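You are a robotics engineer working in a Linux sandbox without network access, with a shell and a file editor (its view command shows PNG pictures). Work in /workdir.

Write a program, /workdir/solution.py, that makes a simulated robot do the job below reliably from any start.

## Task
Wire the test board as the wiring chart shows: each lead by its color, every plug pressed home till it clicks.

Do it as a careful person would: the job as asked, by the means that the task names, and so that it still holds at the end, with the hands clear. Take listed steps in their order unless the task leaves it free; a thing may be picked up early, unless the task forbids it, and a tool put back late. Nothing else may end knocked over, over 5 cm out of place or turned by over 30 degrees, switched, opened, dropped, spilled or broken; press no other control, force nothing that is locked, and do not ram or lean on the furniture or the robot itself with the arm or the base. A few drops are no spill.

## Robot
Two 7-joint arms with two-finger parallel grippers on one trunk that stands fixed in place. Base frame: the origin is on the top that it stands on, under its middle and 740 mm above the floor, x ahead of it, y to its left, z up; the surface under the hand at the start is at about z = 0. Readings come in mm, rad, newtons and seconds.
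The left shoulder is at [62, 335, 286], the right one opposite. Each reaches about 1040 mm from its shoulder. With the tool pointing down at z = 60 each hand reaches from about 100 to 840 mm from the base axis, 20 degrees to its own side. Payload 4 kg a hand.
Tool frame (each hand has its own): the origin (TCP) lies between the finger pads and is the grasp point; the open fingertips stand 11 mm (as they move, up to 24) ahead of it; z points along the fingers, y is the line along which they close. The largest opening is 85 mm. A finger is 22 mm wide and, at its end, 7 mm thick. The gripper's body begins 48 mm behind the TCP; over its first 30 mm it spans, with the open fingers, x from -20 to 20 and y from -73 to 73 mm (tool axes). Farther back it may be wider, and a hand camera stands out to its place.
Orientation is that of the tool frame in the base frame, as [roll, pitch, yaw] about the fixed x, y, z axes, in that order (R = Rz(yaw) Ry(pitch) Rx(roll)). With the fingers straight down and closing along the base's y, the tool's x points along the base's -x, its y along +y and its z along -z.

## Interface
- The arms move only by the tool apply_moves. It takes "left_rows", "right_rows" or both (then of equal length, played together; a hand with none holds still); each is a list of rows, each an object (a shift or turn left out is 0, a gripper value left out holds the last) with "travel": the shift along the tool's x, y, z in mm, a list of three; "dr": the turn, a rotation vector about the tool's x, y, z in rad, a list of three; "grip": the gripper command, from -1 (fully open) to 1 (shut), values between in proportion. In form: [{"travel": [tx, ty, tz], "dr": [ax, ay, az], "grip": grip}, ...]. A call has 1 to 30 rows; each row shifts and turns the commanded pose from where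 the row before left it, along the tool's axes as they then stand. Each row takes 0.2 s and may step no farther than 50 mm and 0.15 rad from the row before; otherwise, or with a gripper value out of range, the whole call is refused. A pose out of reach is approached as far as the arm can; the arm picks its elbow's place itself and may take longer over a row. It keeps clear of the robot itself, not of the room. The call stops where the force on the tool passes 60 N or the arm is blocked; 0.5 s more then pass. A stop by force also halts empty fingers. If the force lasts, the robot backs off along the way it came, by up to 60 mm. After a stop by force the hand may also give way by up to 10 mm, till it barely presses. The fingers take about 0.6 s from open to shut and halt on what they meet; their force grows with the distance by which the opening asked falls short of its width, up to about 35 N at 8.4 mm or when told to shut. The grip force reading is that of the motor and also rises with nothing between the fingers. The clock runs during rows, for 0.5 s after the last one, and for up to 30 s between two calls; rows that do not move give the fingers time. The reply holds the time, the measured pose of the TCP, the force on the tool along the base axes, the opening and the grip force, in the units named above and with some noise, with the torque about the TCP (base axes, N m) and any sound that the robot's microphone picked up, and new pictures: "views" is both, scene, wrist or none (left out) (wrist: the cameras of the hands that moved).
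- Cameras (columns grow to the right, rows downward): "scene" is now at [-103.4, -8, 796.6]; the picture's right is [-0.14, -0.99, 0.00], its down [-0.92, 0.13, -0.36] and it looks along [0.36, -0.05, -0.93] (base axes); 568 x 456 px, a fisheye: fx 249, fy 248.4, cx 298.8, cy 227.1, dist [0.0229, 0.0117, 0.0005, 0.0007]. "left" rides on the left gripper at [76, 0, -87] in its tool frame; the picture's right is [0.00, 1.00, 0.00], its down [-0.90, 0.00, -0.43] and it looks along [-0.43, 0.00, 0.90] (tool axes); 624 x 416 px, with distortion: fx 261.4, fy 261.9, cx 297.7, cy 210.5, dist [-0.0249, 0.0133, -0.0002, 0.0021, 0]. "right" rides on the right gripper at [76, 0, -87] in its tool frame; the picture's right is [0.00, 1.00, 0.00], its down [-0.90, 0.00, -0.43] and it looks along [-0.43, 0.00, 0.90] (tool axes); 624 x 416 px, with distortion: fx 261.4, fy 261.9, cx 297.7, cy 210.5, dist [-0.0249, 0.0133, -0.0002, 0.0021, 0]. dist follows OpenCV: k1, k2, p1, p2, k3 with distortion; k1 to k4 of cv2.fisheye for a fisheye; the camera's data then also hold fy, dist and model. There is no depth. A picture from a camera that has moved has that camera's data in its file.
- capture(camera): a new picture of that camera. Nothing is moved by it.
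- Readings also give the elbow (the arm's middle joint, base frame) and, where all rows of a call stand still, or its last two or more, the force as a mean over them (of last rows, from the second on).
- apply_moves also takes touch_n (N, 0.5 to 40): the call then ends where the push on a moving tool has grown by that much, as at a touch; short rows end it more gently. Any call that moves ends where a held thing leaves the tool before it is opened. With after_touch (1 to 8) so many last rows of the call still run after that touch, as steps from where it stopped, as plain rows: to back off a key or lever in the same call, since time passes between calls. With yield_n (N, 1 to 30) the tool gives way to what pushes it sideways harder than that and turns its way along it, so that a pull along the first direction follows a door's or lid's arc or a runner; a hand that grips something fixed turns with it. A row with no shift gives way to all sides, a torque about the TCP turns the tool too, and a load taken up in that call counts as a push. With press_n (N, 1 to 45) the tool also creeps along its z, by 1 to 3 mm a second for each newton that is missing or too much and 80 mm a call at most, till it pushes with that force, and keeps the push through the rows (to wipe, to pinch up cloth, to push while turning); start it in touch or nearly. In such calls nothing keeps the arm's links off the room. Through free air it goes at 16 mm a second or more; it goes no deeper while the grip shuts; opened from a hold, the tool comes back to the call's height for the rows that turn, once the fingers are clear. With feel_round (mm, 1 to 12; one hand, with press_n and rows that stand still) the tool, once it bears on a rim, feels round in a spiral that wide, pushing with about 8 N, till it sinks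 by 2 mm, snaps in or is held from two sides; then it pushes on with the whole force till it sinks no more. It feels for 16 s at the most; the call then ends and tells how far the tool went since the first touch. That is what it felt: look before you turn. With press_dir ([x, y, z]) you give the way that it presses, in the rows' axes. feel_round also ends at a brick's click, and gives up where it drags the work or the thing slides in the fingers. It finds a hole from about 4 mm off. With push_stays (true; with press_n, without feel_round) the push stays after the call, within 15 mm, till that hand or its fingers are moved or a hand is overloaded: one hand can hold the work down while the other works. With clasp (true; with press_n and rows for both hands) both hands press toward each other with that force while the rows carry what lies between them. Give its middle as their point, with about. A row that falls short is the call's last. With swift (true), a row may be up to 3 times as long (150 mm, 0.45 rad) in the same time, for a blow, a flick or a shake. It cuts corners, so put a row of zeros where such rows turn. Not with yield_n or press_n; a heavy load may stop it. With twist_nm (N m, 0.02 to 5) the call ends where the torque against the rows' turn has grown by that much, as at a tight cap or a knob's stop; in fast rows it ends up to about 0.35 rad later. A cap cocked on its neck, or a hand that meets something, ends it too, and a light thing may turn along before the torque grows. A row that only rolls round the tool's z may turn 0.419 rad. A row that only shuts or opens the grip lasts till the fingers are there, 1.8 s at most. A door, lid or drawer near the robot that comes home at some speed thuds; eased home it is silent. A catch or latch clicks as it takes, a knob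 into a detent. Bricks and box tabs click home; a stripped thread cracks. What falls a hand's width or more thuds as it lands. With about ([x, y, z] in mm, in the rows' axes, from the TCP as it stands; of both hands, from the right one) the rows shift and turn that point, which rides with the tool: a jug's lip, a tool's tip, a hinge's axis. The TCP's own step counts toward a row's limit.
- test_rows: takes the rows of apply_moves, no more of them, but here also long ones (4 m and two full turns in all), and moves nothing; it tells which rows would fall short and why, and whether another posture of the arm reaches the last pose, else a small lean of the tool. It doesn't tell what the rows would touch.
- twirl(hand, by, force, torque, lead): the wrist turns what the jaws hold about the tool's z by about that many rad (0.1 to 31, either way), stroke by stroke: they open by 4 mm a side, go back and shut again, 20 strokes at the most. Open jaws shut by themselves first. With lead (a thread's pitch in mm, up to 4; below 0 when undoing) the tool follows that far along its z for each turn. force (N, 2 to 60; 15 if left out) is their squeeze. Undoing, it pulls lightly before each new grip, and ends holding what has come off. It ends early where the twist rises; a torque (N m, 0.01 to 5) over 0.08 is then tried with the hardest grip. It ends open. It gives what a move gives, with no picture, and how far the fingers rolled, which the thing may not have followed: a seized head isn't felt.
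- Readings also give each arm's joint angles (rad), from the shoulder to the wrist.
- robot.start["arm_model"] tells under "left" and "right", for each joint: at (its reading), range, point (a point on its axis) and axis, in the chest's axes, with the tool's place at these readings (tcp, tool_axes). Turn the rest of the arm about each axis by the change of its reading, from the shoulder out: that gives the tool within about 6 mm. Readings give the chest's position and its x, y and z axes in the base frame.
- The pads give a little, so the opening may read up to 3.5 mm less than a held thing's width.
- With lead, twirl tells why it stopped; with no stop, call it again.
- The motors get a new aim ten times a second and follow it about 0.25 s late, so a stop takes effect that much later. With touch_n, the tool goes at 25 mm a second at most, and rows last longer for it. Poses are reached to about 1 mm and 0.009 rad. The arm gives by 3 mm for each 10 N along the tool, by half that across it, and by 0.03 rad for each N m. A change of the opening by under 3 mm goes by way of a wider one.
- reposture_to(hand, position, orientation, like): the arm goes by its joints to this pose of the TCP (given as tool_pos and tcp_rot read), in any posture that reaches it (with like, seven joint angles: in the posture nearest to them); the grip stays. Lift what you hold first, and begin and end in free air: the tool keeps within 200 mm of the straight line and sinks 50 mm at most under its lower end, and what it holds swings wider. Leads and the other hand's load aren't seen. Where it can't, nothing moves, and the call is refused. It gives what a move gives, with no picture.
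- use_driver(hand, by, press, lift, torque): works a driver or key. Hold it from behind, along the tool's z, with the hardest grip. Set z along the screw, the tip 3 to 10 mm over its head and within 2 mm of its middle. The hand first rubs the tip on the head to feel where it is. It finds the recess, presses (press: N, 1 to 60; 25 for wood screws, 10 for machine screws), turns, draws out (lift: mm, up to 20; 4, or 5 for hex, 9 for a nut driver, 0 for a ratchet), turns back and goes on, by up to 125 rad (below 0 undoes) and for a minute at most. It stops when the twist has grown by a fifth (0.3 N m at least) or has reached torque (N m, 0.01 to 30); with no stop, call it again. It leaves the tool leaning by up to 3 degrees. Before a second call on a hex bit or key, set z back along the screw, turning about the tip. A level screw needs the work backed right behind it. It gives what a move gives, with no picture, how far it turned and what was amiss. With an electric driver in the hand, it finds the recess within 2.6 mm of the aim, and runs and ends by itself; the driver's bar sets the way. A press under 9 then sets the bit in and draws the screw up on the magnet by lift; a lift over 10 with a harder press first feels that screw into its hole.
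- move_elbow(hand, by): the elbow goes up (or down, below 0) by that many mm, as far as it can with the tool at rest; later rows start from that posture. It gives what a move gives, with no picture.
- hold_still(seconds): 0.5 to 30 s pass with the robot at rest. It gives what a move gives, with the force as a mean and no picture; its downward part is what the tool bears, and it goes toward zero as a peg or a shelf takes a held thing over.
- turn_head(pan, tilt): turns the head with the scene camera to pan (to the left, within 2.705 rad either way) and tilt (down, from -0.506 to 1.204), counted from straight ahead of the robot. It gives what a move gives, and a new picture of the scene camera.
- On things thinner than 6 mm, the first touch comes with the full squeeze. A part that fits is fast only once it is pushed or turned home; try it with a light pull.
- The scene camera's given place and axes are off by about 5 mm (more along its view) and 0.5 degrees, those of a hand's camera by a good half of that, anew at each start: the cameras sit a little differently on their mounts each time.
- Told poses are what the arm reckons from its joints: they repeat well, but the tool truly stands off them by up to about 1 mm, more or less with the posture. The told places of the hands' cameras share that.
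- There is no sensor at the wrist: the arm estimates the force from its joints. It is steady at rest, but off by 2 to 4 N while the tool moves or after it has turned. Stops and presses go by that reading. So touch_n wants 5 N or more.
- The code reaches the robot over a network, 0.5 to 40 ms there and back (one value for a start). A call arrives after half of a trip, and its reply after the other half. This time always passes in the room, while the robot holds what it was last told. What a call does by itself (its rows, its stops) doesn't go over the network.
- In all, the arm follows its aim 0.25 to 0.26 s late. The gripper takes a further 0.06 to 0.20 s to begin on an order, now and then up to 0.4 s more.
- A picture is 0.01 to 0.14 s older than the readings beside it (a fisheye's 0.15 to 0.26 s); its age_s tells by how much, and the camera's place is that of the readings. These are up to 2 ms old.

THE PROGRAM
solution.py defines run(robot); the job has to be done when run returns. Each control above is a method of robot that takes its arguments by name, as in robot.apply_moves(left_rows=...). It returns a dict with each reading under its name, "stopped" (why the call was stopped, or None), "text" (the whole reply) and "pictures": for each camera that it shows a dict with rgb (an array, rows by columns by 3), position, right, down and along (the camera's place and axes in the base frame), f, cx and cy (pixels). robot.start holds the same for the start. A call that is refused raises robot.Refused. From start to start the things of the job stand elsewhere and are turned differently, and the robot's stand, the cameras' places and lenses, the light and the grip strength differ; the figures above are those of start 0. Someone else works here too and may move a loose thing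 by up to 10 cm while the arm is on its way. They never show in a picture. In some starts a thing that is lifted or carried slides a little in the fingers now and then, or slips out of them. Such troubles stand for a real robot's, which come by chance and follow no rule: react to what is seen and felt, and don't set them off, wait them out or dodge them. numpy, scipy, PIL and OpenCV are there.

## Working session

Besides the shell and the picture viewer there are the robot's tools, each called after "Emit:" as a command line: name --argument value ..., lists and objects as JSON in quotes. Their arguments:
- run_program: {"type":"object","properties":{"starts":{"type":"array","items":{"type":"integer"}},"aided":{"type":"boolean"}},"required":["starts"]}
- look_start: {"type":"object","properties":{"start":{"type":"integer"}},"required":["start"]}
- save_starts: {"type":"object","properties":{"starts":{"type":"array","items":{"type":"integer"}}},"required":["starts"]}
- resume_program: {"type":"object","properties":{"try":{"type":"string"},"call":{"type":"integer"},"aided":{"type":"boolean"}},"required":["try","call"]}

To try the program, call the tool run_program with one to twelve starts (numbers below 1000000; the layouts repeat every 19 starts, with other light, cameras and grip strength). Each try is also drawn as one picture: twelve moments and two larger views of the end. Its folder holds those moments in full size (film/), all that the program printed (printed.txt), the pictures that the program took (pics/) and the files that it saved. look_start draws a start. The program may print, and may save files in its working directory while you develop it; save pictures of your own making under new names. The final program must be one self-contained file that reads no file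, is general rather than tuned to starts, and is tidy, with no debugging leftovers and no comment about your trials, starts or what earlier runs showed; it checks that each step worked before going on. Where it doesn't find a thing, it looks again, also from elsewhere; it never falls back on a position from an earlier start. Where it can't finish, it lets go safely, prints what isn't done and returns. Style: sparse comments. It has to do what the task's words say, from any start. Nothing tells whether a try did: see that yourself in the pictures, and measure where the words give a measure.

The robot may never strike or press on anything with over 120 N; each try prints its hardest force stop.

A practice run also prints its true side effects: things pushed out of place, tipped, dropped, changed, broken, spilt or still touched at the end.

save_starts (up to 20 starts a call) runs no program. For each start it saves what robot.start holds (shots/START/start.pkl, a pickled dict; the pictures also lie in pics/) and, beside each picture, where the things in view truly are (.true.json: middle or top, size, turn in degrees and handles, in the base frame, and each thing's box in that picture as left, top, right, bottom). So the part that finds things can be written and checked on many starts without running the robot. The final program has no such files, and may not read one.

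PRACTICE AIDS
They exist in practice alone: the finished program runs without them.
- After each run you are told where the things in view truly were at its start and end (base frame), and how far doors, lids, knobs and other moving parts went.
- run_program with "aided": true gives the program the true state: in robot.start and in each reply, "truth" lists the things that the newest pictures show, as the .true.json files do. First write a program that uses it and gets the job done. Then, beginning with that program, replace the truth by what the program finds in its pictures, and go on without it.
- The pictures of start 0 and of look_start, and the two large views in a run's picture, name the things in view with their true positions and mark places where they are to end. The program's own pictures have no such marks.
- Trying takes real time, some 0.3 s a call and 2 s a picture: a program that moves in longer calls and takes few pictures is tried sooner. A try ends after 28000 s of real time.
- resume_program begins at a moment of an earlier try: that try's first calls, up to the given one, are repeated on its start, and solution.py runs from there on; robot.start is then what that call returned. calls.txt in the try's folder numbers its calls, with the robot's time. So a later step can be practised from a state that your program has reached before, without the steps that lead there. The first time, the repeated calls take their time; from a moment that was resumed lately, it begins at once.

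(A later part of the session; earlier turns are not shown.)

```bash
cd /workdir && cat > pr.sh <<'E'
#!/bin/bash
grep -v '^ *$' runs/$1/printed.txt | sed 's/  */ /g; s/\[ /[/g; s/ \]/]/g; s/the force on the tool changed/touch/; s/it sank and bears again, or i/sank/' | cut -c1-${2:-230} | tail -n +3
E
chmod +x pr.sh; ./pr.sh 013_start3 | grep -v 'inspect . [a-z]* \[\]$' | head -190
```

```text
[147 #58] inspect r red ['0.97 [172.2 -266.3 4.9] h-11 [0. 0. 1.]', '0.96 [179.6 -224.7 5.1] h-10 [0. -0. 1.]']
[147 #58] plans POWER ['r 2.1 b0.0 (46, 1.3) 32', 'r 2.0 b0.0 (46, 1.3) 32']
[153 #62] hover 0.99 [179.7 -225. 5.] h-11 [0. -0. 1.] ([178.0, -226.0, 7.0], -10.0, 90)
[159 #67] held gap 16.3 [-6.9 -0. 22.5] 41.5 tilt 88 true [-4. -1. 22.4] 91 -100.0
[164 #69] station [13.7 -21. 67.6] 0 w2.3
 [5. 2. -2.1] 10.4[173 #76] held gap 16.0 [-9.3 -0. 22.8] 19.5 tilt 44 true [-6.4 -0.6 21.4] 43 -90.0
[180 #78] held gap 16.0 [-8.6 -0. 23.3] 22.0 tilt 2 true [-7.1 -1.4 21.6] 2 -150.0
[182 #80] held gap 16.0 [-8. -0. 23.8] 17.0 tilt 5 true [-7.4 -1. 22.] 4 -150.0
[184 #82] push [-1.1 1.4 6.5] [-0.6 -1.6 0.6] None touch
[188 #83] push [-1.2 1.5 -1.6] [-0.3 0.6 1.1] snap sank
[189 #84] push [-1.2 1.4 -1.7] [-3.2 -2.2 19.9] None 
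[196 #89] SEATED ('POWER', 'red')
[212 #95] inspect r red ['0.88 [279.4 -240.4 12.1] h26 [-0.3 0.2 0.9]']
[212 #95] plans BATTERY []
[212 #95] tow right 1.5440861258434284 [280. -240.1 37.2] 25 [-0.3 -0.1 -0.9]
[227 #100] pinched [-0.4 0.4 1.1] 21.3
[233 #104] laid [220. -280.3 11.1] 26.045267524991353 21.3
[245 #112] inspect r red ['0.95 [219.6 -280.2 10.8] h29 [-0.1 0.4 0.9]']
[245 #112] plans BATTERY ['r 2.2 b0.0 (46, 1.3) 32']
[251 #116] hover 0.96 [219.8 -280. 10.7] h29 [-0.1 0.4 0.9] ([218.0, -280.0, 12.0], 36.0, 82)
The red lead: the fingers closed to 21.3 mm, which is no plug's width.
[274 #130] review BATTERY 0.00 4.0
[274 #130] review POWER 0.93 0.0
[274 #130] review LEFT MOTOR 0.00 4.0
[274 #130] review PORT 2 0.00 4.0
[274 #130] review RIGHT MOTOR 0.00 4.0
[274 #130] review PORT 3 0.00 4.0
[274 #130] review INTAKE MOTOR 0.00 4.0
[274 #130] review PORT 5 0.00 4.0
[274 #130] review BUMP SWITCH 0.01 4.0
[274 #130] review PORT 8 0.00 4.0
[285 #136] inspect r red ['0.96 [217.5 -272.8 8.1] h27 [-0.1 0. 1.]']
[285 #136] plans BATTERY ['r 2.0 b0.0 (46, 1.3) 32']
[295 #140] hover 0.99 [217.2 -273.2 8.4] h27 [-0.1 -0. 1.] ([215.0, -273.0, 9.0], 27.0, 81)
[302 #145] held gap 16.0 [-6.3 -0. 23.] 41.5 tilt 80 true [-4. 0.7 23.1] 82 -63.0
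[307 #147] station [-43. -117.8 71.1] 90 w0.0
 [-0.6 3.9 -2.6] 10.8[317 #154] held gap 16.0 [-8.1 -0. 22.3] -0.5 tilt 25 true [-6.8 1.2 22.4] 33 0.0
[320 #157] held gap 16.0 [-8.1 -0. 22.3] -0.5 tilt 0 true [-7.1 1.1 21.7] 8 0.0
[322 #159] held gap 16.0 [-8.1 -0. 22.3] -0.5 tilt 0 true [-6.9 0.2 22.1] 8 0.0
[325 #161] push [0.2 -0.2 9.3] [-0.2 -2.1 1.4] None touch
[329 #162] push [-2.2 -1.5 0.6] [-1.5 -2.4 1.3] snap sank
[330 #163] push [-2.3 -1.5 0.6] [-6. -5.9 19.5] None 
[337 #168] SEATED ('BATTERY', 'red')
[362 #179] inspect l blue ['0.96 [249. 280.9 6.5] h-18 [0. 0. 1.]', '0.95 [262.6 321.1 6.5] h-19 [0. 0. 1.]']
[362 #179] plans INTAKE MOTOR ['l 2.5 b0.0 (46, 1.3) 32', 'l 2.6 b0.0 (46, 1.3) 32']
[366 #182] hover 1.00 [249.5 280.7 6.8] h-18 [0.1 0. 1.] ([248.0, 282.0, 7.0], -19.0, 90)
[372 #187] held gap 16.0 [-7. -0. 22.5] 46.5 tilt 92 true [-4.5 -0.3 23.3] 90 -107.0
[380 #188] station [58. 182.7 71.3] 90 w0.0
 [0.5 1.7 1.2] 10.9[390 #195] held gap 16.0 [-9.9 -0. 22.] -0.5 tilt 24 true [-7.5 -0.1 22.4] 24 0.0
[397 #198] held gap 16.0 [-10.2 -0. 21.7] -0.5 tilt 0 true [-7.1 0.1 22.3] 1 89.0
[399 #200] held gap 16.0 [-10.3 -0. 19.8] 4.5 tilt 5 true [-7.7 0.5 22.3] 1 89.0
[402 #202] push [0.2 0.8 8.6] [-0.2 -0.1 -2.7] None touch
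[416 #203] push [-3.1 0.6 0.8] [-1.2 0.3 -1.7] snap sank
[417 #204] push [-3. 0.6 0.7] [-4.3 3. 21.] None 
[424 #209] SEATED ('INTAKE MOTOR', 'blue')
[434 #215] inspect l blue ['0.91 [261.9 316.8 8.1] h-41 [0. -0.1 1.]']
[434 #215] plans PORT 5 ['l 1.6 b0.0 (46, 1.3) 32']
[444 #219] hover 0.94 [262.3 316.4 7.9] h-41 [-0. -0.1 1.] ([262.0, 318.0, 8.0], 269.0, 90)
[450 #224] held gap 14.1 [-5.1 -0. 22.] 59.0 tilt 104 true [-3.4 -0.1 23.] 90 -174.0
[456 #226] station [16.1 63. 64.3] 0 w0.0
 [6.4 -1.4 -3.6] 10.5[467 #233] held gap 14.1 [-7.2 -0. 18.9] 9.5 tilt 34 true [-6.3 -0.4 22.1] 32 180.0
[474 #236] held gap 14.1 [-7.5 -0. 18.7] 12.0 tilt 3 true [-6.1 -0.4 22.2] 3 -91.0
[476 #238] held gap 14.1 [-7.8 -0. 20.4] 7.0 tilt 5 true [-6.3 0.1 22.1] 5 -90.0
[479 #240] push [-1.3 0.7 6.] [0. -0.5 0.8] None touch
[481 #241] push [-1.5 1.1 0.4] [0.7 4.5 17.] snap 
[482 #242] push [-1.4 1.1 0.4] [-0.8 5.1 21.1] None 
[489 #247] SEATED ('PORT 5', 'blue')
[507 #256] inspect r white ['0.77 [161.3 -367.6 6.4] h-38 [0. 0. 1.]', '0.75 [135.3 -400.9 6.5] h-37 [-0. 0. 1.]', '0.30 [153. -356. 9.6] h-35 [0. -0.2 1.]']
[507 #256] plans BUMP SWITCH ['r 3.1 b0.0 (46, 1.3) 32', 'r 3.2 b0.0 (46, 1.3) 32']
[512 #259] hover 0.80 [161.3 -368. 6.7] h-38 [0. 0. 1.] ([161.0, -369.0, 7.0], -38.0, 90)
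[518 #264] held gap 16.0 [-9.2 -0. 20.9] 41.5 tilt 87 true [-5.6 -0.2 21.1] 90 -128.0
[522 #265] station [-23.4 -165. 70.3] 0 w2.0
 [5.4 -1.4 -1.8] 10.4[531 #272] held gap 16.0 [-10.6 -0. 20.2] 12.0 tilt 37 true [-6.8 -0.3 21.] 37 -90.0
[541 #275] held gap 16.0 [-7.8 -0. 20.5] 12.0 tilt 0 true [-8.5 0.3 20.3] 0 91.0
[544 #277] held gap 16.0 [-7.8 -0. 20.5] 12.0 tilt 0 true [-8.3 0.4 20.2] 0 91.0
[547 #279] push [-0.7 -0.5 3.6] [0.6 0.6 -0.9] None touch
[548 #280] push [-0.7 -0.6 -1.8] [-5.6 -1.4 19.] snap 
[549 #281] push [-0.6 -0.6 -1.8] [-5.6 -1.1 19.1] None 
[556 #286] SEATED ('BUMP SWITCH', 'white')
[628 #320] inspect r white ['0.75 [375.8 -252. 7.4] h16 [-0. 0.1 1.]']
[628 #320] plans PORT 8 ['r 3.6 b0.0 (30, 1.3) 32']
[636 #324] hover 0.84 [375.7 -252.1 7.3] h15 [-0. -0. 1.] ([372.0, -252.0, 8.0], -26.0, 90)
[643 #329] held gap 14.1 [-3.4 -0. 21.9] 52.5 tilt 82 true [0.5 -0. 24.4] 92 -140.0
[648 #331] station [-20.1 -137. 69.5] 0 w0.0
 [3.8 0.4 1.6] 10.7[658 #338] held gap 14.1 [-6.2 -0. 18.1] 19.5 tilt 45 true [-6. 0.1 24.4] 42 0.0
[666 #341] held gap 14.1 [-4.6 -0. 19.3] 19.5 tilt 0 true [-6.5 -0.4 23.8] 2 -90.0
[669 #343] held gap 14.1 [-5.5 -0. 20.5] 29.5 tilt 10 true [-7.3 -0.1 23.6] 3 -90.0
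[671 #345] push [0.1 0.3 13.6] [-0.2 1.3 0.6] None touch
[682 #346] push [5.6 1.7 5.1] [-0.1 1.1 1.3] None sank
[684 #347] push [5.4 1.7 2.6] [-2. -0.1 18.6] snap 
[685 #348] push [5.4 1.8 2.5] [-2.5 -1. 19.9] None 
[692 #353] SEATED ('PORT 8', 'white')
[716 #363] inspect l yellow ['0.96 [215.6 129.5 7.7] h24 [0. -0.1 1.]', '0.94 [199.1 167.9 8.3] h23 [0. -0.1 1.]']
[716 #363] plans LEFT MOTOR ['l 3.5 b0.0 (38, 1.3) 32', 'l 3.2 b0.0 (46, 1.3) 32']
[728 #367] hover 0.99 [215.9 129.8 7.2] h24 [0. -0. 1.] ([214.0, 129.0, 7.0], 25.0, 90)
[734 #372] held gap 16.0 [-5.9 -0. 23.] 52.0 tilt 90 true [-3. -0.2 23.1] 90 -66.0
[742 #373] station [-43. 181.7 70.8] 90 w0.0
 [-1.1 3.9 -1.4] 11.6[752 #380] held gap 16.0 [-7.8 -0. 21.3] 2.0 tilt 27 true [-6.5 -0.1 22.1] 28 0.0
[758 #383] held gap 16.0 [-9.7 -0. 19.8] 7.0 tilt 5 true [-7.1 -0.1 22.3] 1 89.0
[760 #385] held gap 16.0 [-10.6 -0. 21.] 7.0 tilt 0 true [-7.2 -0.5 22.3] 4 90.0
[763 #387] push [-0.7 0.6 6.9] [1.6 -0.3 -2.1] None touch
[765 #388] push [-0.8 0.6 1.7] [-3.3 0.9 15.5] None 
[767 #389] push [-1. 0.3 0.1] [0.2 -0.6 0.9] snap sank
[768 #390] push [-1. 0.2 -0.1] [-2. 1.9 21.] None 
[775 #395] SEATED ('LEFT MOTOR', 'yellow')
[783 #400] inspect l yellow ['0.84 [191.6 131.4 10.4] h-47 [-0.1 -0.3 0.9]']
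[783 #400] plans PORT 2 ['l 1.5 b0.0 (46, 1.3) 32']
[794 #403] hover 0.87 [191.9 131.2 9.5] h-46 [-0.1 -0.1 1.] ([190.0, 132.0, 10.0], 227.0, 81)
[801 #408] held gap 14.1 [-5.1 -0. 22.] 56.5 tilt 94 true [-2.7 -0. 23.] 84 138.0
[810 #410] station [78. 59.3 67.1] 90 w0.0
 [0.9 3.7 -2.2] 10.9[820 #417] held gap 14.1 [-7.9 -0. 20.6] 7.0 tilt 32 true [-5.5 0.5 21.4] 31 -90.0
[825 #420] held gap 14.1 [-8.3 -0. 20.4] 9.5 tilt 3 true [-6.1 -0.4 21.8] 0 -90.0
[827 #422] held gap 14.1 [-8.9 -0. 19.9] 14.5 tilt 5 true [-6.2 0.1 21.6] 3 -90.0
[830 #424] push [-0.3 1. 5.3] [-0.6 0.5 0.1] None touch
[832 #425] push [-0.7 0.9 1.5] [-1.4 5. 20.4] snap 
[833 #426] push [-0.7 0.9 1.4] [-0.6 5.6 18.7] None 
[840 #431] SEATED ('PORT 2', 'yellow')
[860 #441] inspect r green ['0.94 [209.3 -129. 7.4] h3 [0. -0.1 1.]', '0.93 [215.6 -180.3 7.] h17 [0. 0. 1.]']
[860 #441] plans RIGHT MOTOR ['r 3.3 b0.0 (38, 1.3) 32', 'r 3.4 b0.0 (38, 1.3) 32']
[866 #444] hover 1.00 [215.7 -180.4 6.8] h16 [0. -0. 1.] ([212.0, -182.0, 7.0], 17.0, 90)
[873 #449] held gap 16.0 [-4.1 -0. 22.4] 49.5 tilt 88 true [-0.6 -0.4 25.4] 90 -73.0
[881 #450] station [-47. -186.5 71.4] -90 w0.4
 [-1. -7.8 1.4] 11.6[891 #457] held gap 16.0 [-6.5 -0. 23.3] 9.5 tilt 34 true [-7.5 -1. 25.3] 36 180.0
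[898 #460] held gap 16.0 [-6.5 -0. 23.3] 17.0 tilt 7 true [-7.3 0.2 25.5] 2 90.0
[900 #462] held gap 16.0 [-6.8 -0. 25.] 12.0 tilt 5 true [-7.7 0.8 25.5] 6 90.0
[903 #464] push [-0.4 -0.7 4.] [-0.6 -1.5 -5.1] None touch
[904 #465] push [-0.6 -0.7 -0.7] [-3.6 -2.7 20.5] snap 
[905 #466] push [-0.6 -0.7 -0.7] [-3.8 -2.6 20.5] None 
[913 #471] SEATED ('RIGHT MOTOR', 'green')
[920 #476] inspect r green ['0.95 [237.8 -173.9 11.] h-21 [-0.4 0. 0.9]']
[920 #476] plans PORT 3 ['r 4.7 b0.0 (46, 5) 32']
[934 #479] hover 0.91 [238.4 -174.1 11.2] h-22 [-0.4 0. 0.9] ([235.0, -174.0, 13.0], 167.0, 72)
The green lead: the fingers closed to 20.9 mm, which is no plug's width.
[957 #494] review BATTERY 0.86 0.8
[957 #494] review POWER 0.85 1.2
[957 #494] review LEFT MOTOR 0.76 1.5
[957 #494] review PORT 2 0.84 1.0
[957 #494] review RIGHT MOTOR 0.83 0.1
[957 #494] review PORT 3 0.00 4.0
[957 #494] review INTAKE MOTOR 0.45 -1.0
[957 #494] review PORT 5 0.78 0.0
[957 #494] review BUMP SWITCH 0.60 1.0
[957 #494] review PORT 8 0.43 0.4
[966 #498] inspect r green ['0.95 [238.1 -173.5 13.1] h-21 [-0.3 -0.4 0.9]']
[966 #498] plans PORT 3 ['r 4.3 b0.0 (46, 5) 32']
[973 #501] hover 0.95 [238.3 -173.8 12.8] h-21 [-0.3 -0.4 0.9] ([235.0, -174.0, 13.0], 168.0, 72)
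The green lead: the fingers closed to 20.9 mm, which is no plug's width.
[994 #515] review BATTERY 0.87 0.8
[994 #515] review POWER 0.88 -1.0
[994 #515] review LEFT MOTOR 0.83 7.5
[994 #515] review PORT 2 0.87 0.8
[994 #515] review RIGHT MOTOR 0.88 -0.4
[994 #515] review PORT 3 0.00 4.0
[994 #515] review INTAKE MOTOR 0.73 0.0
[994 #515] review PORT 5 0.91 0.2
[994 #515] review BUMP SWITCH 0.44 1.0
[994 #515] review PORT 8 0.65 2.2
!! [1018 #527] apply_moves None pop []
[1019 #528] held gap 16.0 [-5. 0. 20.] 9.5 tilt 3 true [-6. -0.3 26.2] 2 90.0
[1021 #530] held gap 16.0 [-4.3 0. 22.4] 7.0 tilt 3 true [-5.6 0.5 26.2] 2 90.0
[1023 #532] held gap 16.0 [-4.3 0. 22.4] -15.5 tilt 23 true [-5.6 -0.1 25.8] 2 90.0
[1026 #534] push [-0. 0.8 14.3] [-1. -0.7 1.1] None touch
[1043 #535] push [2.8 4.4 9.8] [1.6 -2.3 7.7] None 
[1045 #536] push [0.4 3.9 6.] [6.2 -0.3 16.] None 
[1048 #537] push [3. 2.4 -4.5] [2. 1.5 13.2] None 
[1053 #538] push [5.7 3.1 -7.9] [-3.9 -0.6 21.3] None 
[1059 #539] push [0.8 3.5 -7.1] [6.6 1.1 19.9] None 
[1062 #540] push [4.7 3.6 -8.7] [-2.1 -1.8 21.1] None 
[1064 #542] held gap 16.0 [-5.9 0. 21.2] -15.5 tilt 0 true [-2.4 -0.5 17.6] 79 90.0
[1066 #544] held gap 16.0 [-6.6 0. 20.8] -13.0 tilt 3 true [-2.6 0.2 17.6] 79 90.0
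[1068 #546] held gap 16.0 [-5.6 0. 21.5] -15.5 tilt 2 true [-2.5 0.6 17.4] 76 90.0
[1072 #548] push [0.2 0.2 -2.4] [1.5 1. 0.9] None 
[1073 #549] push [-0. -0.2 -8.3] [0.6 2.4 18.5] None 
[1080 #550] push [-1.8 -0.4 -7.9] [1.6 -0.5 1.2] None sank
[1082 #551] push [-0.4 -0.7 -8.] [-1.8 3. 20.9] None 
[1085 #552] push [-3.3 0.1 -8.] [2. 3.1 18.5] None 
[1090 #553] push [1.2 0.1 -7.5] [-5.6 1. 19.8] None 
[1096 #554] push [-4.6 0.1 -7.6] [4.1 2.4 19.8] None 
[1099 #555] push [-1.3 -0. -8.3] [-1.1 2.2 18.6] None 
[1101 #557] held gap 16.0 [-6.6 0. 20.8] -15.5 tilt 1 true [-2.6 -0.3 16.9] 81 91.0
[1103 #559] held gap 16.0 [-6.3 0. 19.1] -13.0 tilt 3 true [-2.5 0.2 16.8] 82 90.0
[1105 #561] held gap 16.0 [-7.6 0. 18.1] -8.0 tilt 5 true [-2.7 0.4 17.] 79 90.0
[1108 #563] push [0.2 0.3 -2.3] [0.2 -0.8 2.1] None 
[1110 #564] push [-0.3 -0.6 -4.9] [-0.4 3.2 20.] None 
[1126 #565] push [1.1 4.7 -4.8] [-0.3 0.4 5.5] None 
[1128 #566] push [2.1 4.8 -5.6] [-1.7 1.5 19.] None 
[1131 #567] push [-0.4 5.3 -4.6] [2.3 0.5 20.] None 
[1136 #568] push [3.4 5.6 -5.5] [-5.2 -1.1 24.1] None 
[1141 #569] push [-1.3 6.4 -3.4] [3.6 -0.4 20.9] None 
[1144 #570] push [1.7 6.3 -5.6] [-0.6 0.5 16.6] None 
```

```bash
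cd /workdir && cat > pr2.sh <<'E'
#!/bin/bash
./pr.sh $1 ${2:-170} | grep -v 'inspect . [a-z]* \[\]$' | awk '/ review /{ $1="";$2="";$3=""; r=r $0 ";"; next} {if(r){gsub(/  +/," ",r); gsub(/ MOTOR| SWITCH|ORT /,"",r); print "REVIEW" r; r=""} print}' 
E
chmod +x pr2.sh; for s in 9 10 14; do echo "=== $s"; ./pr2.sh 013_start$s | grep -v ' held \| push \|station\| hover '; done
```

```text
=== 9
[159 #60] inspect r red ['0.94 [131.3 -275.7 7.3] h19 [-0. -0.1 1.]', '0.94 [145.5 -314.6 6.8] h19 [0. -0. 1.]']
[159 #60] plans POWER ['r 1.8 b0.0 (46, 1.3) 32', 'r 2.5 b0.0 (46, 1.3) 26']
[208 #91] SEATED ('POWER', 'red')
[219 #96] inspect r red ['0.94 [163.1 -277. 8.4] h59 [0. -0.2 1.]']
[219 #96] plans BATTERY ['r 2.3 b0.0 (46, 1.3) 32']
The red lead: the plug is no longer where it was.
REVIEW BATTERY 0.00 4.0; POWER 0.96 -0.5; LEFT 0.00 4.0; P2 0.00 4.0; RIGHT 0.04 7.8; P3 0.00 4.0; INTAKE 0.00 4.0; P5 0.00 4.0; BUMP 0.03 4.0; P8 0.08 3.6;
[268 #120] inspect r red ['0.97 [170.6 -276.2 9.2] h72 [-0.1 -0.2 1.]']
[268 #120] plans BATTERY ['r 3.3 b0.0 (46, 1.3) 32']
The red lead: the plug is no longer where it was.
REVIEW BATTERY 0.00 4.0; POWER 0.95 -0.5; LEFT 0.00 4.0; P2 0.00 4.0; RIGHT 0.03 3.3; P3 0.00 4.0; INTAKE 0.00 4.0; P5 0.00 4.0; BUMP 0.02 4.0; P8 0.08 3.7;
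[310 #140] inspect r red ['0.88 [171.2 -274.2 7.7] h74 [-0. -0.1 1.]', '0.29 [146.9 -111. 7.3] h38 [-0. -0. 1.]']
[310 #140] plans BATTERY ['r 3.7 b0.0 (38, 1.3) 32']
The red lead: the plug is no longer where it was.
REVIEW BATTERY 0.00 4.0; POWER 0.96 -0.5; LEFT 0.00 4.0; P2 0.00 4.0; RIGHT 0.03 3.1; P3 0.00 4.0; INTAKE 0.00 4.0; P5 0.00 4.0; BUMP 0.03 4.0; P8 0.07 3.7;
[352 #160] inspect r red ['0.87 [171.5 -272.7 7.5] h73 [0. -0.1 1.]', '0.29 [167.8 -97. 7.4] h36 [-0. -0. 1.]']
[352 #160] plans BATTERY ['r 3.7 b0.0 (38, 1.3) 32']
The red lead: the plug is no longer where it was.
REVIEW BATTERY 0.00 4.0; POWER 0.96 -0.5; LEFT 0.00 4.0; P2 0.00 4.0; RIGHT 0.03 3.1; P3 0.00 4.0; INTAKE 0.00 4.0; P5 0.00 4.0; BUMP 0.02 4.0; P8 0.08 3.7;
[402 #185] inspect l blue ['0.95 [90.8 112.3 6.8] h19 [-0. -0. 1.]', '0.95 [77.3 152. 6.8] h19 [0. -0. 1.]']
[402 #185] plans PORT 5 ['l 3.4 b0.0 (46, 1.3) 32', 'l 3.4 b0.0 (54, 1.3) 32']
[453 #217] SEATED ('PORT 5', 'blue')
[461 #222] inspect l blue ['0.91 [98.7 138.1 8.2] h-17 [0. 0.2 1.]']
[461 #222] plans INTAKE MOTOR ['l 2.7 b0.0 (46, 1.3) 32']
[511 #253] SEATED ('INTAKE MOTOR', 'blue')
[525 #261] inspect r white ['0.98 [169.8 -489.9 7.1] h20 [0. -0. 1.]', '0.84 [155.4 -450. 7.4] h19 [-0. -0.1 1.]', '0.43 [141.3 -457.3 10.7] h39 [0.1 -0.3 0.9]']
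[525 #261] plans BUMP SWITCH ['r 3.1 b0.0 (46, 1.3) 32', 'r 3.2 b0.0 (46, 1.3) 32']
[581 #293] SEATED ('BUMP SWITCH', 'white')
[589 #299] inspect r white ['0.77 [274.9 -397.2 8.9] h68 [-0.1 -0.2 1.]', '0.49 [271.4 -412.4 28.6] h67 [-0. -0. 1.]']
[589 #299] plans PORT 8 ['r 2.5 b0.0 (46, 1.3) 32']
[653 #332] SEATED ('PORT 8', 'white')
[672 #341] inspect l yellow ['0.97 [174. 149.8 7.] h1 [0. -0.1 1.]', '0.91 [172.9 191.4 6.4] h2 [0. -0. 1.]']
[672 #341] plans LEFT MOTOR ['l 2.8 b0.0 (46, 1.3) 32', 'l 2.9 b0.0 (46, 1.3) 32']
[736 #372] SEATED ('LEFT MOTOR', 'yellow')
[745 #377] inspect l yellow ['0.87 [145.9 163.7 7.3] h-72 [0. -0.2 1.]']
[745 #377] plans PORT 2 ['l 1.7 b0.0 (46, 1.3) 32']
[803 #409] SEATED ('PORT 2', 'yellow')
[822 #418] inspect r green ['0.92 [282.9 -288.3 7.1] h14 [0. 0. 1.]', '0.88 [293.2 -329.2 6.3] h14 [0. -0. 1.]']
[822 #418] plans RIGHT MOTOR ['r 4.4 b0.0 (38, 1.3) 32']
[880 #450] SEATED ('RIGHT MOTOR', 'green')
[889 #455] inspect r green ['0.89 [264.3 -291.9 8.] h168 [-0. -0.1 1.]', '0.27 [196.4 -273.9 10.] h-15 [-0.1 0.3 0.9]']
[889 #455] plans PORT 3 []
[889 #455] tow right 4.875775782285741 [265. -295.1 40.3] 0 [-0.3 0.1 -0.9]
[921 #469] inspect r green ['0.89 [266.9 -297. 8.9] h166 [0. -0.2 1.]']
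[921 #469] plans PORT 3 []
[921 #469] tow right 2.349866960965047 [275.8 -299.3 32.3] 25 [-0.6 0.2 -0.8]
[934 #475] pinched [-0.4 0.6 -5.4] 14.1
[944 #480] laid [300.3 -380.5 8.8] 75.6196434997889 14.1
[958 #489] inspect r green ['0.95 [325.9 -410. 7.8] h115 [0. 0.1 1.]']
[958 #489] plans PORT 3 []
[958 #489] tow right 0.61549692300495 [326.1 -410.6 33.] 25 [-0.1 0.3 -0.9]
[968 #494] pinched [-0.6 -0. -5.9] 14.1
[974 #498] laid [359.7 -419.7 7.8] 115.00786799707352 14.1
[987 #507] inspect r green ['0.88 [355.6 -415.4 6.8] h135 [0. -0. 1.]', '0.46 [346. -405.4 6.9] h132 [-0. 0. 1.]']
[987 #507] plans PORT 3 []
[987 #507] tow right 0.3689603702271499 [355.6 -415.4 30.6] 25 [0. 0. -1.]
[997 #512] pinched [0.5 -0.3 -6.5] 14.1
[1004 #516] laid [419.9 -420.3 6.8] 135.46456713389603 14.1
[1017 #525] inspect r green ['0.88 [379.9 -390.6 7.7] h147 [-0. 0.1 1.]']
[1017 #525] plans PORT 3 []
[1017 #525] tow right 0.20904016957209068 [379.9 -390.6 31.5] 25 [0. 0. -1.]
[1026 #530] pinched [0. -0. -6.1] 14.1
[1032 #534] laid [419.8 -379.6 7.7] 147.07508777660317 14.1
[1046 #543] inspect r green ['0.98 [393.8 -369.2 7.1] h154 [-0. 0. 1.]']
[1046 #543] plans PORT 3 []
[1046 #543] tow right 0.2817844375632611 [393.8 -369.2 30.9] 25 [0. 0. -1.]
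[1056 #548] pinched [0.4 -0.2 -5.8] 14.1
[1063 #552] laid [419.8 -359.9 7.1] 153.6671648262632 14.1
[1078 #562] inspect r green ['0.89 [399.3 -354.5 7.6] h160 [0. 0.1 1.]']
[1078 #562] plans PORT 3 ['l 4.3 b0.0 (46, 1.3) 32']
The green lead: the plug didn't click into PORT 3.
Traceback (most recent call last):
 File "solution.py", line 1622, in advance
 self.seat(*taken)
 ~~~~~~~~~^^^^^^^^
 File "solution.py", line 1574, in seat
 raise Trouble(f"the plug didn't click into {name}")
<run_path>.Trouble: the plug didn't click into PORT 3
During handling of the above exception, another exception occurred:
Traceback (most recent call last):
 File "solution.py", line 1728, in run
 try: _run(robot)
 ~~~~^^^^^^^
 File "solution.py", line 1665, in run
 job.wire()
 ~~~~~~~~^^
 File "solution.py", line 1653, in wire
 if self.advance(min(pending, key=urgency)) and self.link.heard("pop") == pops:
 ~~~~~~~~~~~~^^^^^^^^^^^^^^^^^^^^^^^^^^^
 File "solution.py", line 1628, in advance
 self.recover(colour)
 ~~~~~~~~~~~~^^^^^^^^
 File "solution.py", line 1638, in recover
 self.lay_down(arm, colour, arm.hold.pose, axes)
 ~~~~~~~~~~~~~^^^^^^^^^^^^^^^^^^^^^^^^^^^^^^^^^^
 File "solution.py", line 1474, in lay_down
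 for _, (tool, postures) in zip(range(4), resting_places(arm, carried, axes, self.cover, takers or self.arms)):
 ~~~^^^^^^^^^^^^^^^^^^^^^^^^^^^^^^^^^^^^^^^^^^^^^^^^^^^^^^^^^^^^^^^^^^^^^^^^^^^^^^^
 File "solution.py", line 1238, in resting_places
 effort = norm(spots - arm.pose(carried.p)) / 70 + np.minimum(cover(spots[:, None] * (1, 1, 0.4) + around).sum(1) / 2, 3)
 ~~~~~^^^^^^^^^^^^^^^^^^^^^^^^^^^^^^^^^^^^^^^
 File "solution.py", line 1141, in cover
 return np.where(seen[:, None], votes, 1).min(0).max(0) * seen.any(0)
 ~~~~~~~~^^^^^^^^^^^^^^^^^^^^^^^^^
ValueError: operands could not be broadcast together with shapes (3,1,130,135) (2,5,130,135) () 
=== 10
[145 #58] inspect r red ['0.91 [341.5 -293.5 7.3] h8 [0.1 -0. 1.]', '0.88 [335.7 -252. 7.5] h8 [0.1 -0. 1.]']
[145 #58] plans POWER ['r 1.9 b0.0 (46, 1.3) 32', 'r 1.8 b0.0 (46, 1.3) 32']
[204 #89] SEATED ('POWER', 'red')
[211 #94] inspect r red ['0.91 [326.5 -224.6 9.9] h84 [-0.1 -0.3 1.]']
[211 #94] plans BATTERY ['r 1.6 b0.0 (46, 1.3) 32']
[271 #125] SEATED ('BATTERY', 'red')
[294 #135] inspect l blue ['0.91 [333.2 420.5 7.2] h22 [0. -0. 1.]', '0.90 [317.4 459.3 7.3] h22 [0. 0. 1.]']
[294 #135] plans INTAKE MOTOR ['l 2.2 b0.0 (46, 1.3) 32', 'l 2.5 b0.0 (46, 1.3) 32']
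[411 #184] SEATED ('INTAKE MOTOR', 'blue')
[420 #189] inspect l blue ['0.97 [303.5 442.6 7.9] h-61 [0. 0.1 1.]']
[420 #189] plans PORT 5 ['l 2.1 b0.0 (46, 1.3) 32']
[478 #221] SEATED ('PORT 5', 'blue')
[496 #231] inspect r white ['0.69 [138.9 -256.3 12.8] h-2 [0.2 0.2 1.]', '0.62 [135.5 -216. 6.8] h2 [0. 0. 1.]']
[496 #231] plans BUMP SWITCH ['r 3.0 b0.0 (46, 1.3) 32', 'r 2.9 b0.0 (46, 1.3) 32']
[547 #261] SEATED ('BUMP SWITCH', 'white')
[564 #272] inspect r white ['0.41 [305. -195.4 16.1] h9 [0.2 0.2 1.]']
[579 #280] inspect r white ['0.43 [307. -194.9 15.8] h8 [0.1 0.3 1.]']
[618 #301] inspect r white ['0.55 [308.7 -197.3 9.6] h15 [-0.2 -0.1 1.]', '0.36 [379.9 -96.7 36.8] h89 [-0.1 0.9 0.4]']
[618 #301] plans PORT 8 ['r 1.9 b0.0 (46, 1.3) 32']
[674 #333] SEATED ('PORT 8', 'white')
[694 #343] inspect l yellow ['0.93 [148. 299.7 7.8] h-24 [-0. 0.2 1.]', '0.92 [166.6 337.4 8.3] h-25 [0. 0.1 1.]']
[694 #343] plans LEFT MOTOR ['l 2.8 b0.0 (46, 1.3) 32', 'l 3.5 b0.6 (46, 1.3) 32']
[752 #374] SEATED ('LEFT MOTOR', 'yellow')
[766 #380] inspect l yellow ['0.88 [155.7 292.9 9.] h-57 [-0. 0.3 1.]']
[766 #380] plans PORT 2 ['l 1.5 b0.0 (46, 1.3) 32']
[835 #417] SEATED ('PORT 2', 'yellow')
[852 #426] inspect r green ['0.88 [346.9 -143.4 7.5] h31 [0. -0.1 1.]', '0.83 [368. -180. 6.8] h30 [0. -0. 1.]']
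[852 #426] plans RIGHT MOTOR ['r 2.2 b0.0 (38, 1.3) 32']
[928 #467] SEATED ('RIGHT MOTOR', 'green')
[937 #473] inspect r green ['0.92 [333.9 -140.6 10.3] h44 [-0.2 0.2 1.]']
[937 #473] plans PORT 3 []
[937 #473] tow right 2.3758391347449765 [359.6 -117.9 44.4] 18 [-0.3 -0.2 -0.9]
[949 #479] pinched [-0.5 0.3 -4.9] 0.0
The green lead: the fingers missed the lead.
REVIEW BATTERY 0.90 0.0; POWER 0.77 2.0; LEFT 0.72 -0.5; P2 0.89 1.0; RIGHT 0.99 1.0; P3 0.00 4.0; INTAKE 0.70 -1.0; P5 0.76 0.0; BUMP 0.54 0.2; P8 0.64 0.5;
[976 #494] inspect r green ['0.97 [276.7 -146. 10.5] h56 [-0.2 -0. 1.]']
[976 #494] plans PORT 3 ['r 4.4 b0.0 (38, 1.3) 32']
[1035 #526] SEATED ('PORT 3', 'green')
REVIEW BATTERY 0.84 0.8; POWER 0.74 5.0; LEFT 0.78 1.5; P2 0.80 2.0; RIGHT 0.85 0.5; P3 0.87 1.5; INTAKE 0.71 -1.0; P5 0.79 1.0; BUMP 0.59 2.0; P8 0.69 1.2;
The red lead: the fingers closed to 21.2 mm, which is no plug's width.
REVIEW BATTERY 0.91 0.5; POWER 0.94 0.5; LEFT 0.76 -2.0; P2 0.79 2.5; RIGHT 0.96 0.6; P3 0.92 1.5; INTAKE 0.93 0.0; P5 0.60 0.2; BUMP 0.54 0.0; P8 0.77 -0.5;
The red lead: the fingers closed to 21.2 mm, which is no plug's width.
REVIEW BATTERY 0.91 0.3; POWER 0.94 0.5; LEFT 0.75 -1.5; P2 0.79 2.4; RIGHT 0.97 0.3; P3 0.92 2.0; INTAKE 0.92 0.0; P5 0.60 0.1; BUMP 0.50 1.3; P8 0.79 0.5;
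The red lead: the fingers closed to 20.8 mm, which is no plug's width.
REVIEW BATTERY 0.91 -0.5; POWER 0.95 0.6; LEFT 0.74 -1.5; P2 0.80 3.5; RIGHT 0.97 0.3; P3 0.92 1.5; INTAKE 0.93 0.2; P5 0.60 0.1; BUMP 0.54 0.7; P8 0.78 0.5;
The red lead: the fingers closed to 21.2 mm, which is no plug's width.
REVIEW BATTERY 0.91 0.3; POWER 0.95 0.5; LEFT 0.75 -1.5; P2 0.78 2.8; RIGHT 0.97 0.3; P3 0.92 2.5; INTAKE 0.92 1.7; P5 0.59 0.1; BUMP 0.49 0.8; P8 0.75 0.5;
Not done: red plug in POWER
[1160 #601] END 10 cpu 82 ['snap', 'snap', 'snap', 'snap', 'snap', 'snap', 'snap', 'snap', 'snap', 'snap']
=== 14
[144 #56] inspect r red ['0.98 [396.4 -373.2 6.4] h24 [0. 0. 1.]', '0.95 [379.7 -334.3 6.6] h23 [0. -0. 1.]', '0.44 [394. -328.4 8.1] h20 [0.1 -0. 1.]']
[144 #56] plans POWER ['r 2.6 b0.0 (38, 1.3) 32', 'r 2.4 b0.0 (38, 1.3) 32']
[214 #89] SEATED ('POWER', 'red')
[225 #94] inspect r red ['0.93 [389.1 -289.4 8.2] h88 [-0.1 0. 1.]']
[225 #94] plans BATTERY ['r 2.2 b0.1 (46, 1.3) 26']
[304 #128] SEATED ('BATTERY', 'red')
[328 #139] inspect l blue ['0.92 [338.1 326.2 7.1] h26 [0. 0. 1.]', '0.90 [356.3 288.4 6.9] h27 [0. -0. 1.]']
[328 #139] plans INTAKE MOTOR ['l 2.2 b0.0 (46, 1.3) 32', 'l 2.0 b0.0 (46, 1.3) 32']
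[374 #170] SEATED ('INTAKE MOTOR', 'blue')
[384 #175] inspect l blue ['0.94 [372. 284.2 7.8] h-45 [-0. -0. 1.]']
[384 #175] plans PORT 5 ['l 2.5 b0.0 (38, 1.3) 32']
[445 #207] SEATED ('PORT 5', 'blue')
[462 #216] inspect r white ['0.83 [221.4 -486.4 7.] h-38 [0. 0. 1.]', '0.76 [249. -451.7 9.4] h-43 [0. -0.3 1.]', '0.26 [211.3 -474.1 8.1] h-58 [-0.1 -0. 1.]']
[462 #216] plans BUMP SWITCH ['r 2.7 b0.0 (46, 1.3) 32', 'r 2.6 b0.0 (46, 1.3) 32']
[512 #248] SEATED ('BUMP SWITCH', 'white')
[570 #280] inspect r white ['0.62 [510.2 -306.5 11.1] h90 [-0.2 0.3 0.9]']
[570 #280] plans PORT 8 []
The white lead: no hand can get at its plug.
REVIEW BATTERY 0.90 1.6; POWER 0.88 1.4; LEFT 0.00 4.0; P2 0.00 4.0; RIGHT 0.00 4.0; P3 0.00 4.0; INTAKE 0.93 0.5; P5 0.27 0.4; BUMP 0.70 1.0; P8 0.09 2.8;
[602 #297] inspect r white ['0.67 [510.6 -306.9 11.9] h92 [-0.2 0.4 0.9]']
[602 #297] plans PORT 8 []
The white lead: no hand can get at its plug.
REVIEW BATTERY 0.90 0.8; POWER 0.88 0.5; LEFT 0.00 4.0; P2 0.00 4.0; RIGHT 0.00 4.0; P3 0.00 4.0; INTAKE 0.93 1.0; P5 0.40 0.0; BUMP 0.52 1.2; P8 0.02 4.2;
[631 #314] inspect r white ['0.46 [508.9 -305.7 10.3] h86 [-0.2 -0.1 1.]']
[639 #317] inspect r white ['0.42 [510.4 -306.1 11.1] h90 [-0.2 0.3 0.9]']
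[648 #322] inspect r white ['0.55 [510.1 -305.3 9.4] h93 [-0. -0.2 1.]', '0.32 [394.1 -208.8 20.5] h5 [-0.8 0.7 -0.]']
[648 #322] plans PORT 8 []
The white lead: no hand can get at its plug.
REVIEW BATTERY 0.81 2.5; POWER 0.86 1.1; LEFT 0.00 4.0; P2 0.00 4.0; RIGHT 0.00 4.0; P3 0.00 4.0; INTAKE 0.89 1.8; P5 0.60 2.4; BUMP 0.60 0.8; P8 0.00 4.0;
[678 #339] inspect r white ['0.57 [511.5 -306.4 10.5] h93 [-0.2 -0.2 1.]']
[678 #339] plans PORT 8 []
The white lead: no hand can get at its plug.
REVIEW BATTERY 0.89 1.0; POWER 0.90 0.5; LEFT 0.00 4.0; P2 0.00 4.0; RIGHT 0.00 4.0; P3 0.00 4.0; INTAKE 0.82 0.4; P5 0.39 -0.5; BUMP 0.44 1.8; P8 0.00 4.0;
[718 #361] inspect l yellow ['0.96 [161.8 213.7 7.4] h35 [0. -0.1 1.]', '0.88 [138.2 248.9 9.3] h34 [0.2 0. 1.]']
[718 #361] plans LEFT MOTOR ['l 3.4 b0.0 (46, 1.3) 32']
[775 #392] SEATED ('LEFT MOTOR', 'yellow')
[790 #399] inspect l yellow ['0.77 [133. 238.5 8.4] h-29 [0.1 -0.1 1.]']
[790 #399] plans PORT 2 ['l 2.0 b0.0 (46, 1.3) 32']
[845 #430] SEATED ('PORT 2', 'yellow')
[871 #441] inspect r green ['0.96 [195.2 -283.6 7.5] h10 [0. -0. 1.]', '0.94 [187.1 -242.8 7.5] h11 [0. -0. 1.]', '0.48 [202.1 -239.8 7.7] h10 [0.1 0. 1.]']
[871 #441] plans RIGHT MOTOR ['r 2.9 b0.0 (46, 1.3) 32', 'r 3.1 b0.0 (46, 1.3) 32']
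[946 #481] SEATED ('RIGHT MOTOR', 'green')
[962 #488] inspect r green ['0.97 [160.1 -298. 7.6] h12 [0. -0.1 1.]', '0.50 [174.5 -295. 7.9] h11 [0.1 -0. 1.]']
[962 #488] plans PORT 3 ['r 2.3 b0.0 (46, 1.3) 32']
[1014 #521] SEATED ('PORT 3', 'green')
[1022 #526] inspect r white ['0.60 [510.9 -305.9 8.7] h88 [0.1 0.1 1.]']
[1022 #526] plans PORT 8 []
The white lead: no hand can get at its plug.
REVIEW BATTERY 0.93 2.5; POWER 0.71 0.6; LEFT 0.91 2.9; P2 0.87 3.0; RIGHT 0.89 2.0; P3 0.90 1.5; INTAKE 0.97 1.3; P5 0.63 0.0; BUMP 0.63 -0.5; P8 0.01 4.0;
[1051 #543] inspect r white ['0.56 [511.8 -305.7 9.8] h93 [-0.2 0. 1.]']
[1051 #543] plans PORT 8 []
The white lead: no hand can get at its plug.
REVIEW BATTERY 0.90 1.0; POWER 0.76 1.0; LEFT 0.84 0.0; P2 0.81 0.0; RIGHT 0.90 1.0; P3 0.79 2.0; INTAKE 0.95 0.5; P5 0.48 0.0; BUMP 0.72 0.5; P8 0.01 4.0;
[1079 #560] inspect r white ['0.48 [508.5 -302.8 8.] h97 [-0. -0.1 1.]']
[1089 #564] inspect r white ['0.39 [509.6 -306.3 24.7] h89 [0.4 0. 0.9]']
[1098 #569] inspect r white ['0.62 [510.7 -306.8 10.8] h90 [-0.2 0.3 0.9]']
[1098 #569] plans PORT 8 []
The white lead: no hand can get at its plug.
REVIEW BATTERY 0.89 1.2; POWER 0.76 0.6; LEFT 0.89 6.1; P2 0.75 0.8; RIGHT 0.89 1.4; P3 0.83 2.7; INTAKE 0.83 0.5; P5 0.41 -0.5; BUMP 0.44 2.5; P8 0.00 4.0;
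!! [1140 #592] apply_moves None pop []
[1158 #606] SEATED ('LEFT MOTOR', 'yellow')
REVIEW BATTERY 0.81 1.4; POWER 0.72 1.2; LEFT 0.87 -0.2; P2 0.90 0.5; RIGHT 0.90 1.0; P3 0.84 1.4; INTAKE 0.94 -0.5; P5 0.58 -0.4; BUMP 0.80 1.2; P8 0.07 3.7;
[1186 #621] inspect r white ['0.52 [511. -304.9 10.5] h91 [-0.2 -0.1 1.]']
[1186 #621] plans PORT 8 []
The white lead: no hand can get at its plug.
REVIEW BATTERY 0.91 1.5; POWER 0.68 2.8; LEFT 0.86 1.5; P2 0.85 0.5; RIGHT 0.89 3.0; P3 0.77 2.5; INTAKE 0.93 1.0; P5 0.28 2.1; BUMP 0.69 0.5; P8 0.09 3.1;
Not done: white plug in PORT 8
[1213 #636] END 9 cpu 101 ['snap', 'snap', 'snap', 'snap', 'snap', 'snap', 'snap', 'snap', 'snap', 'pop', 'snap']
```

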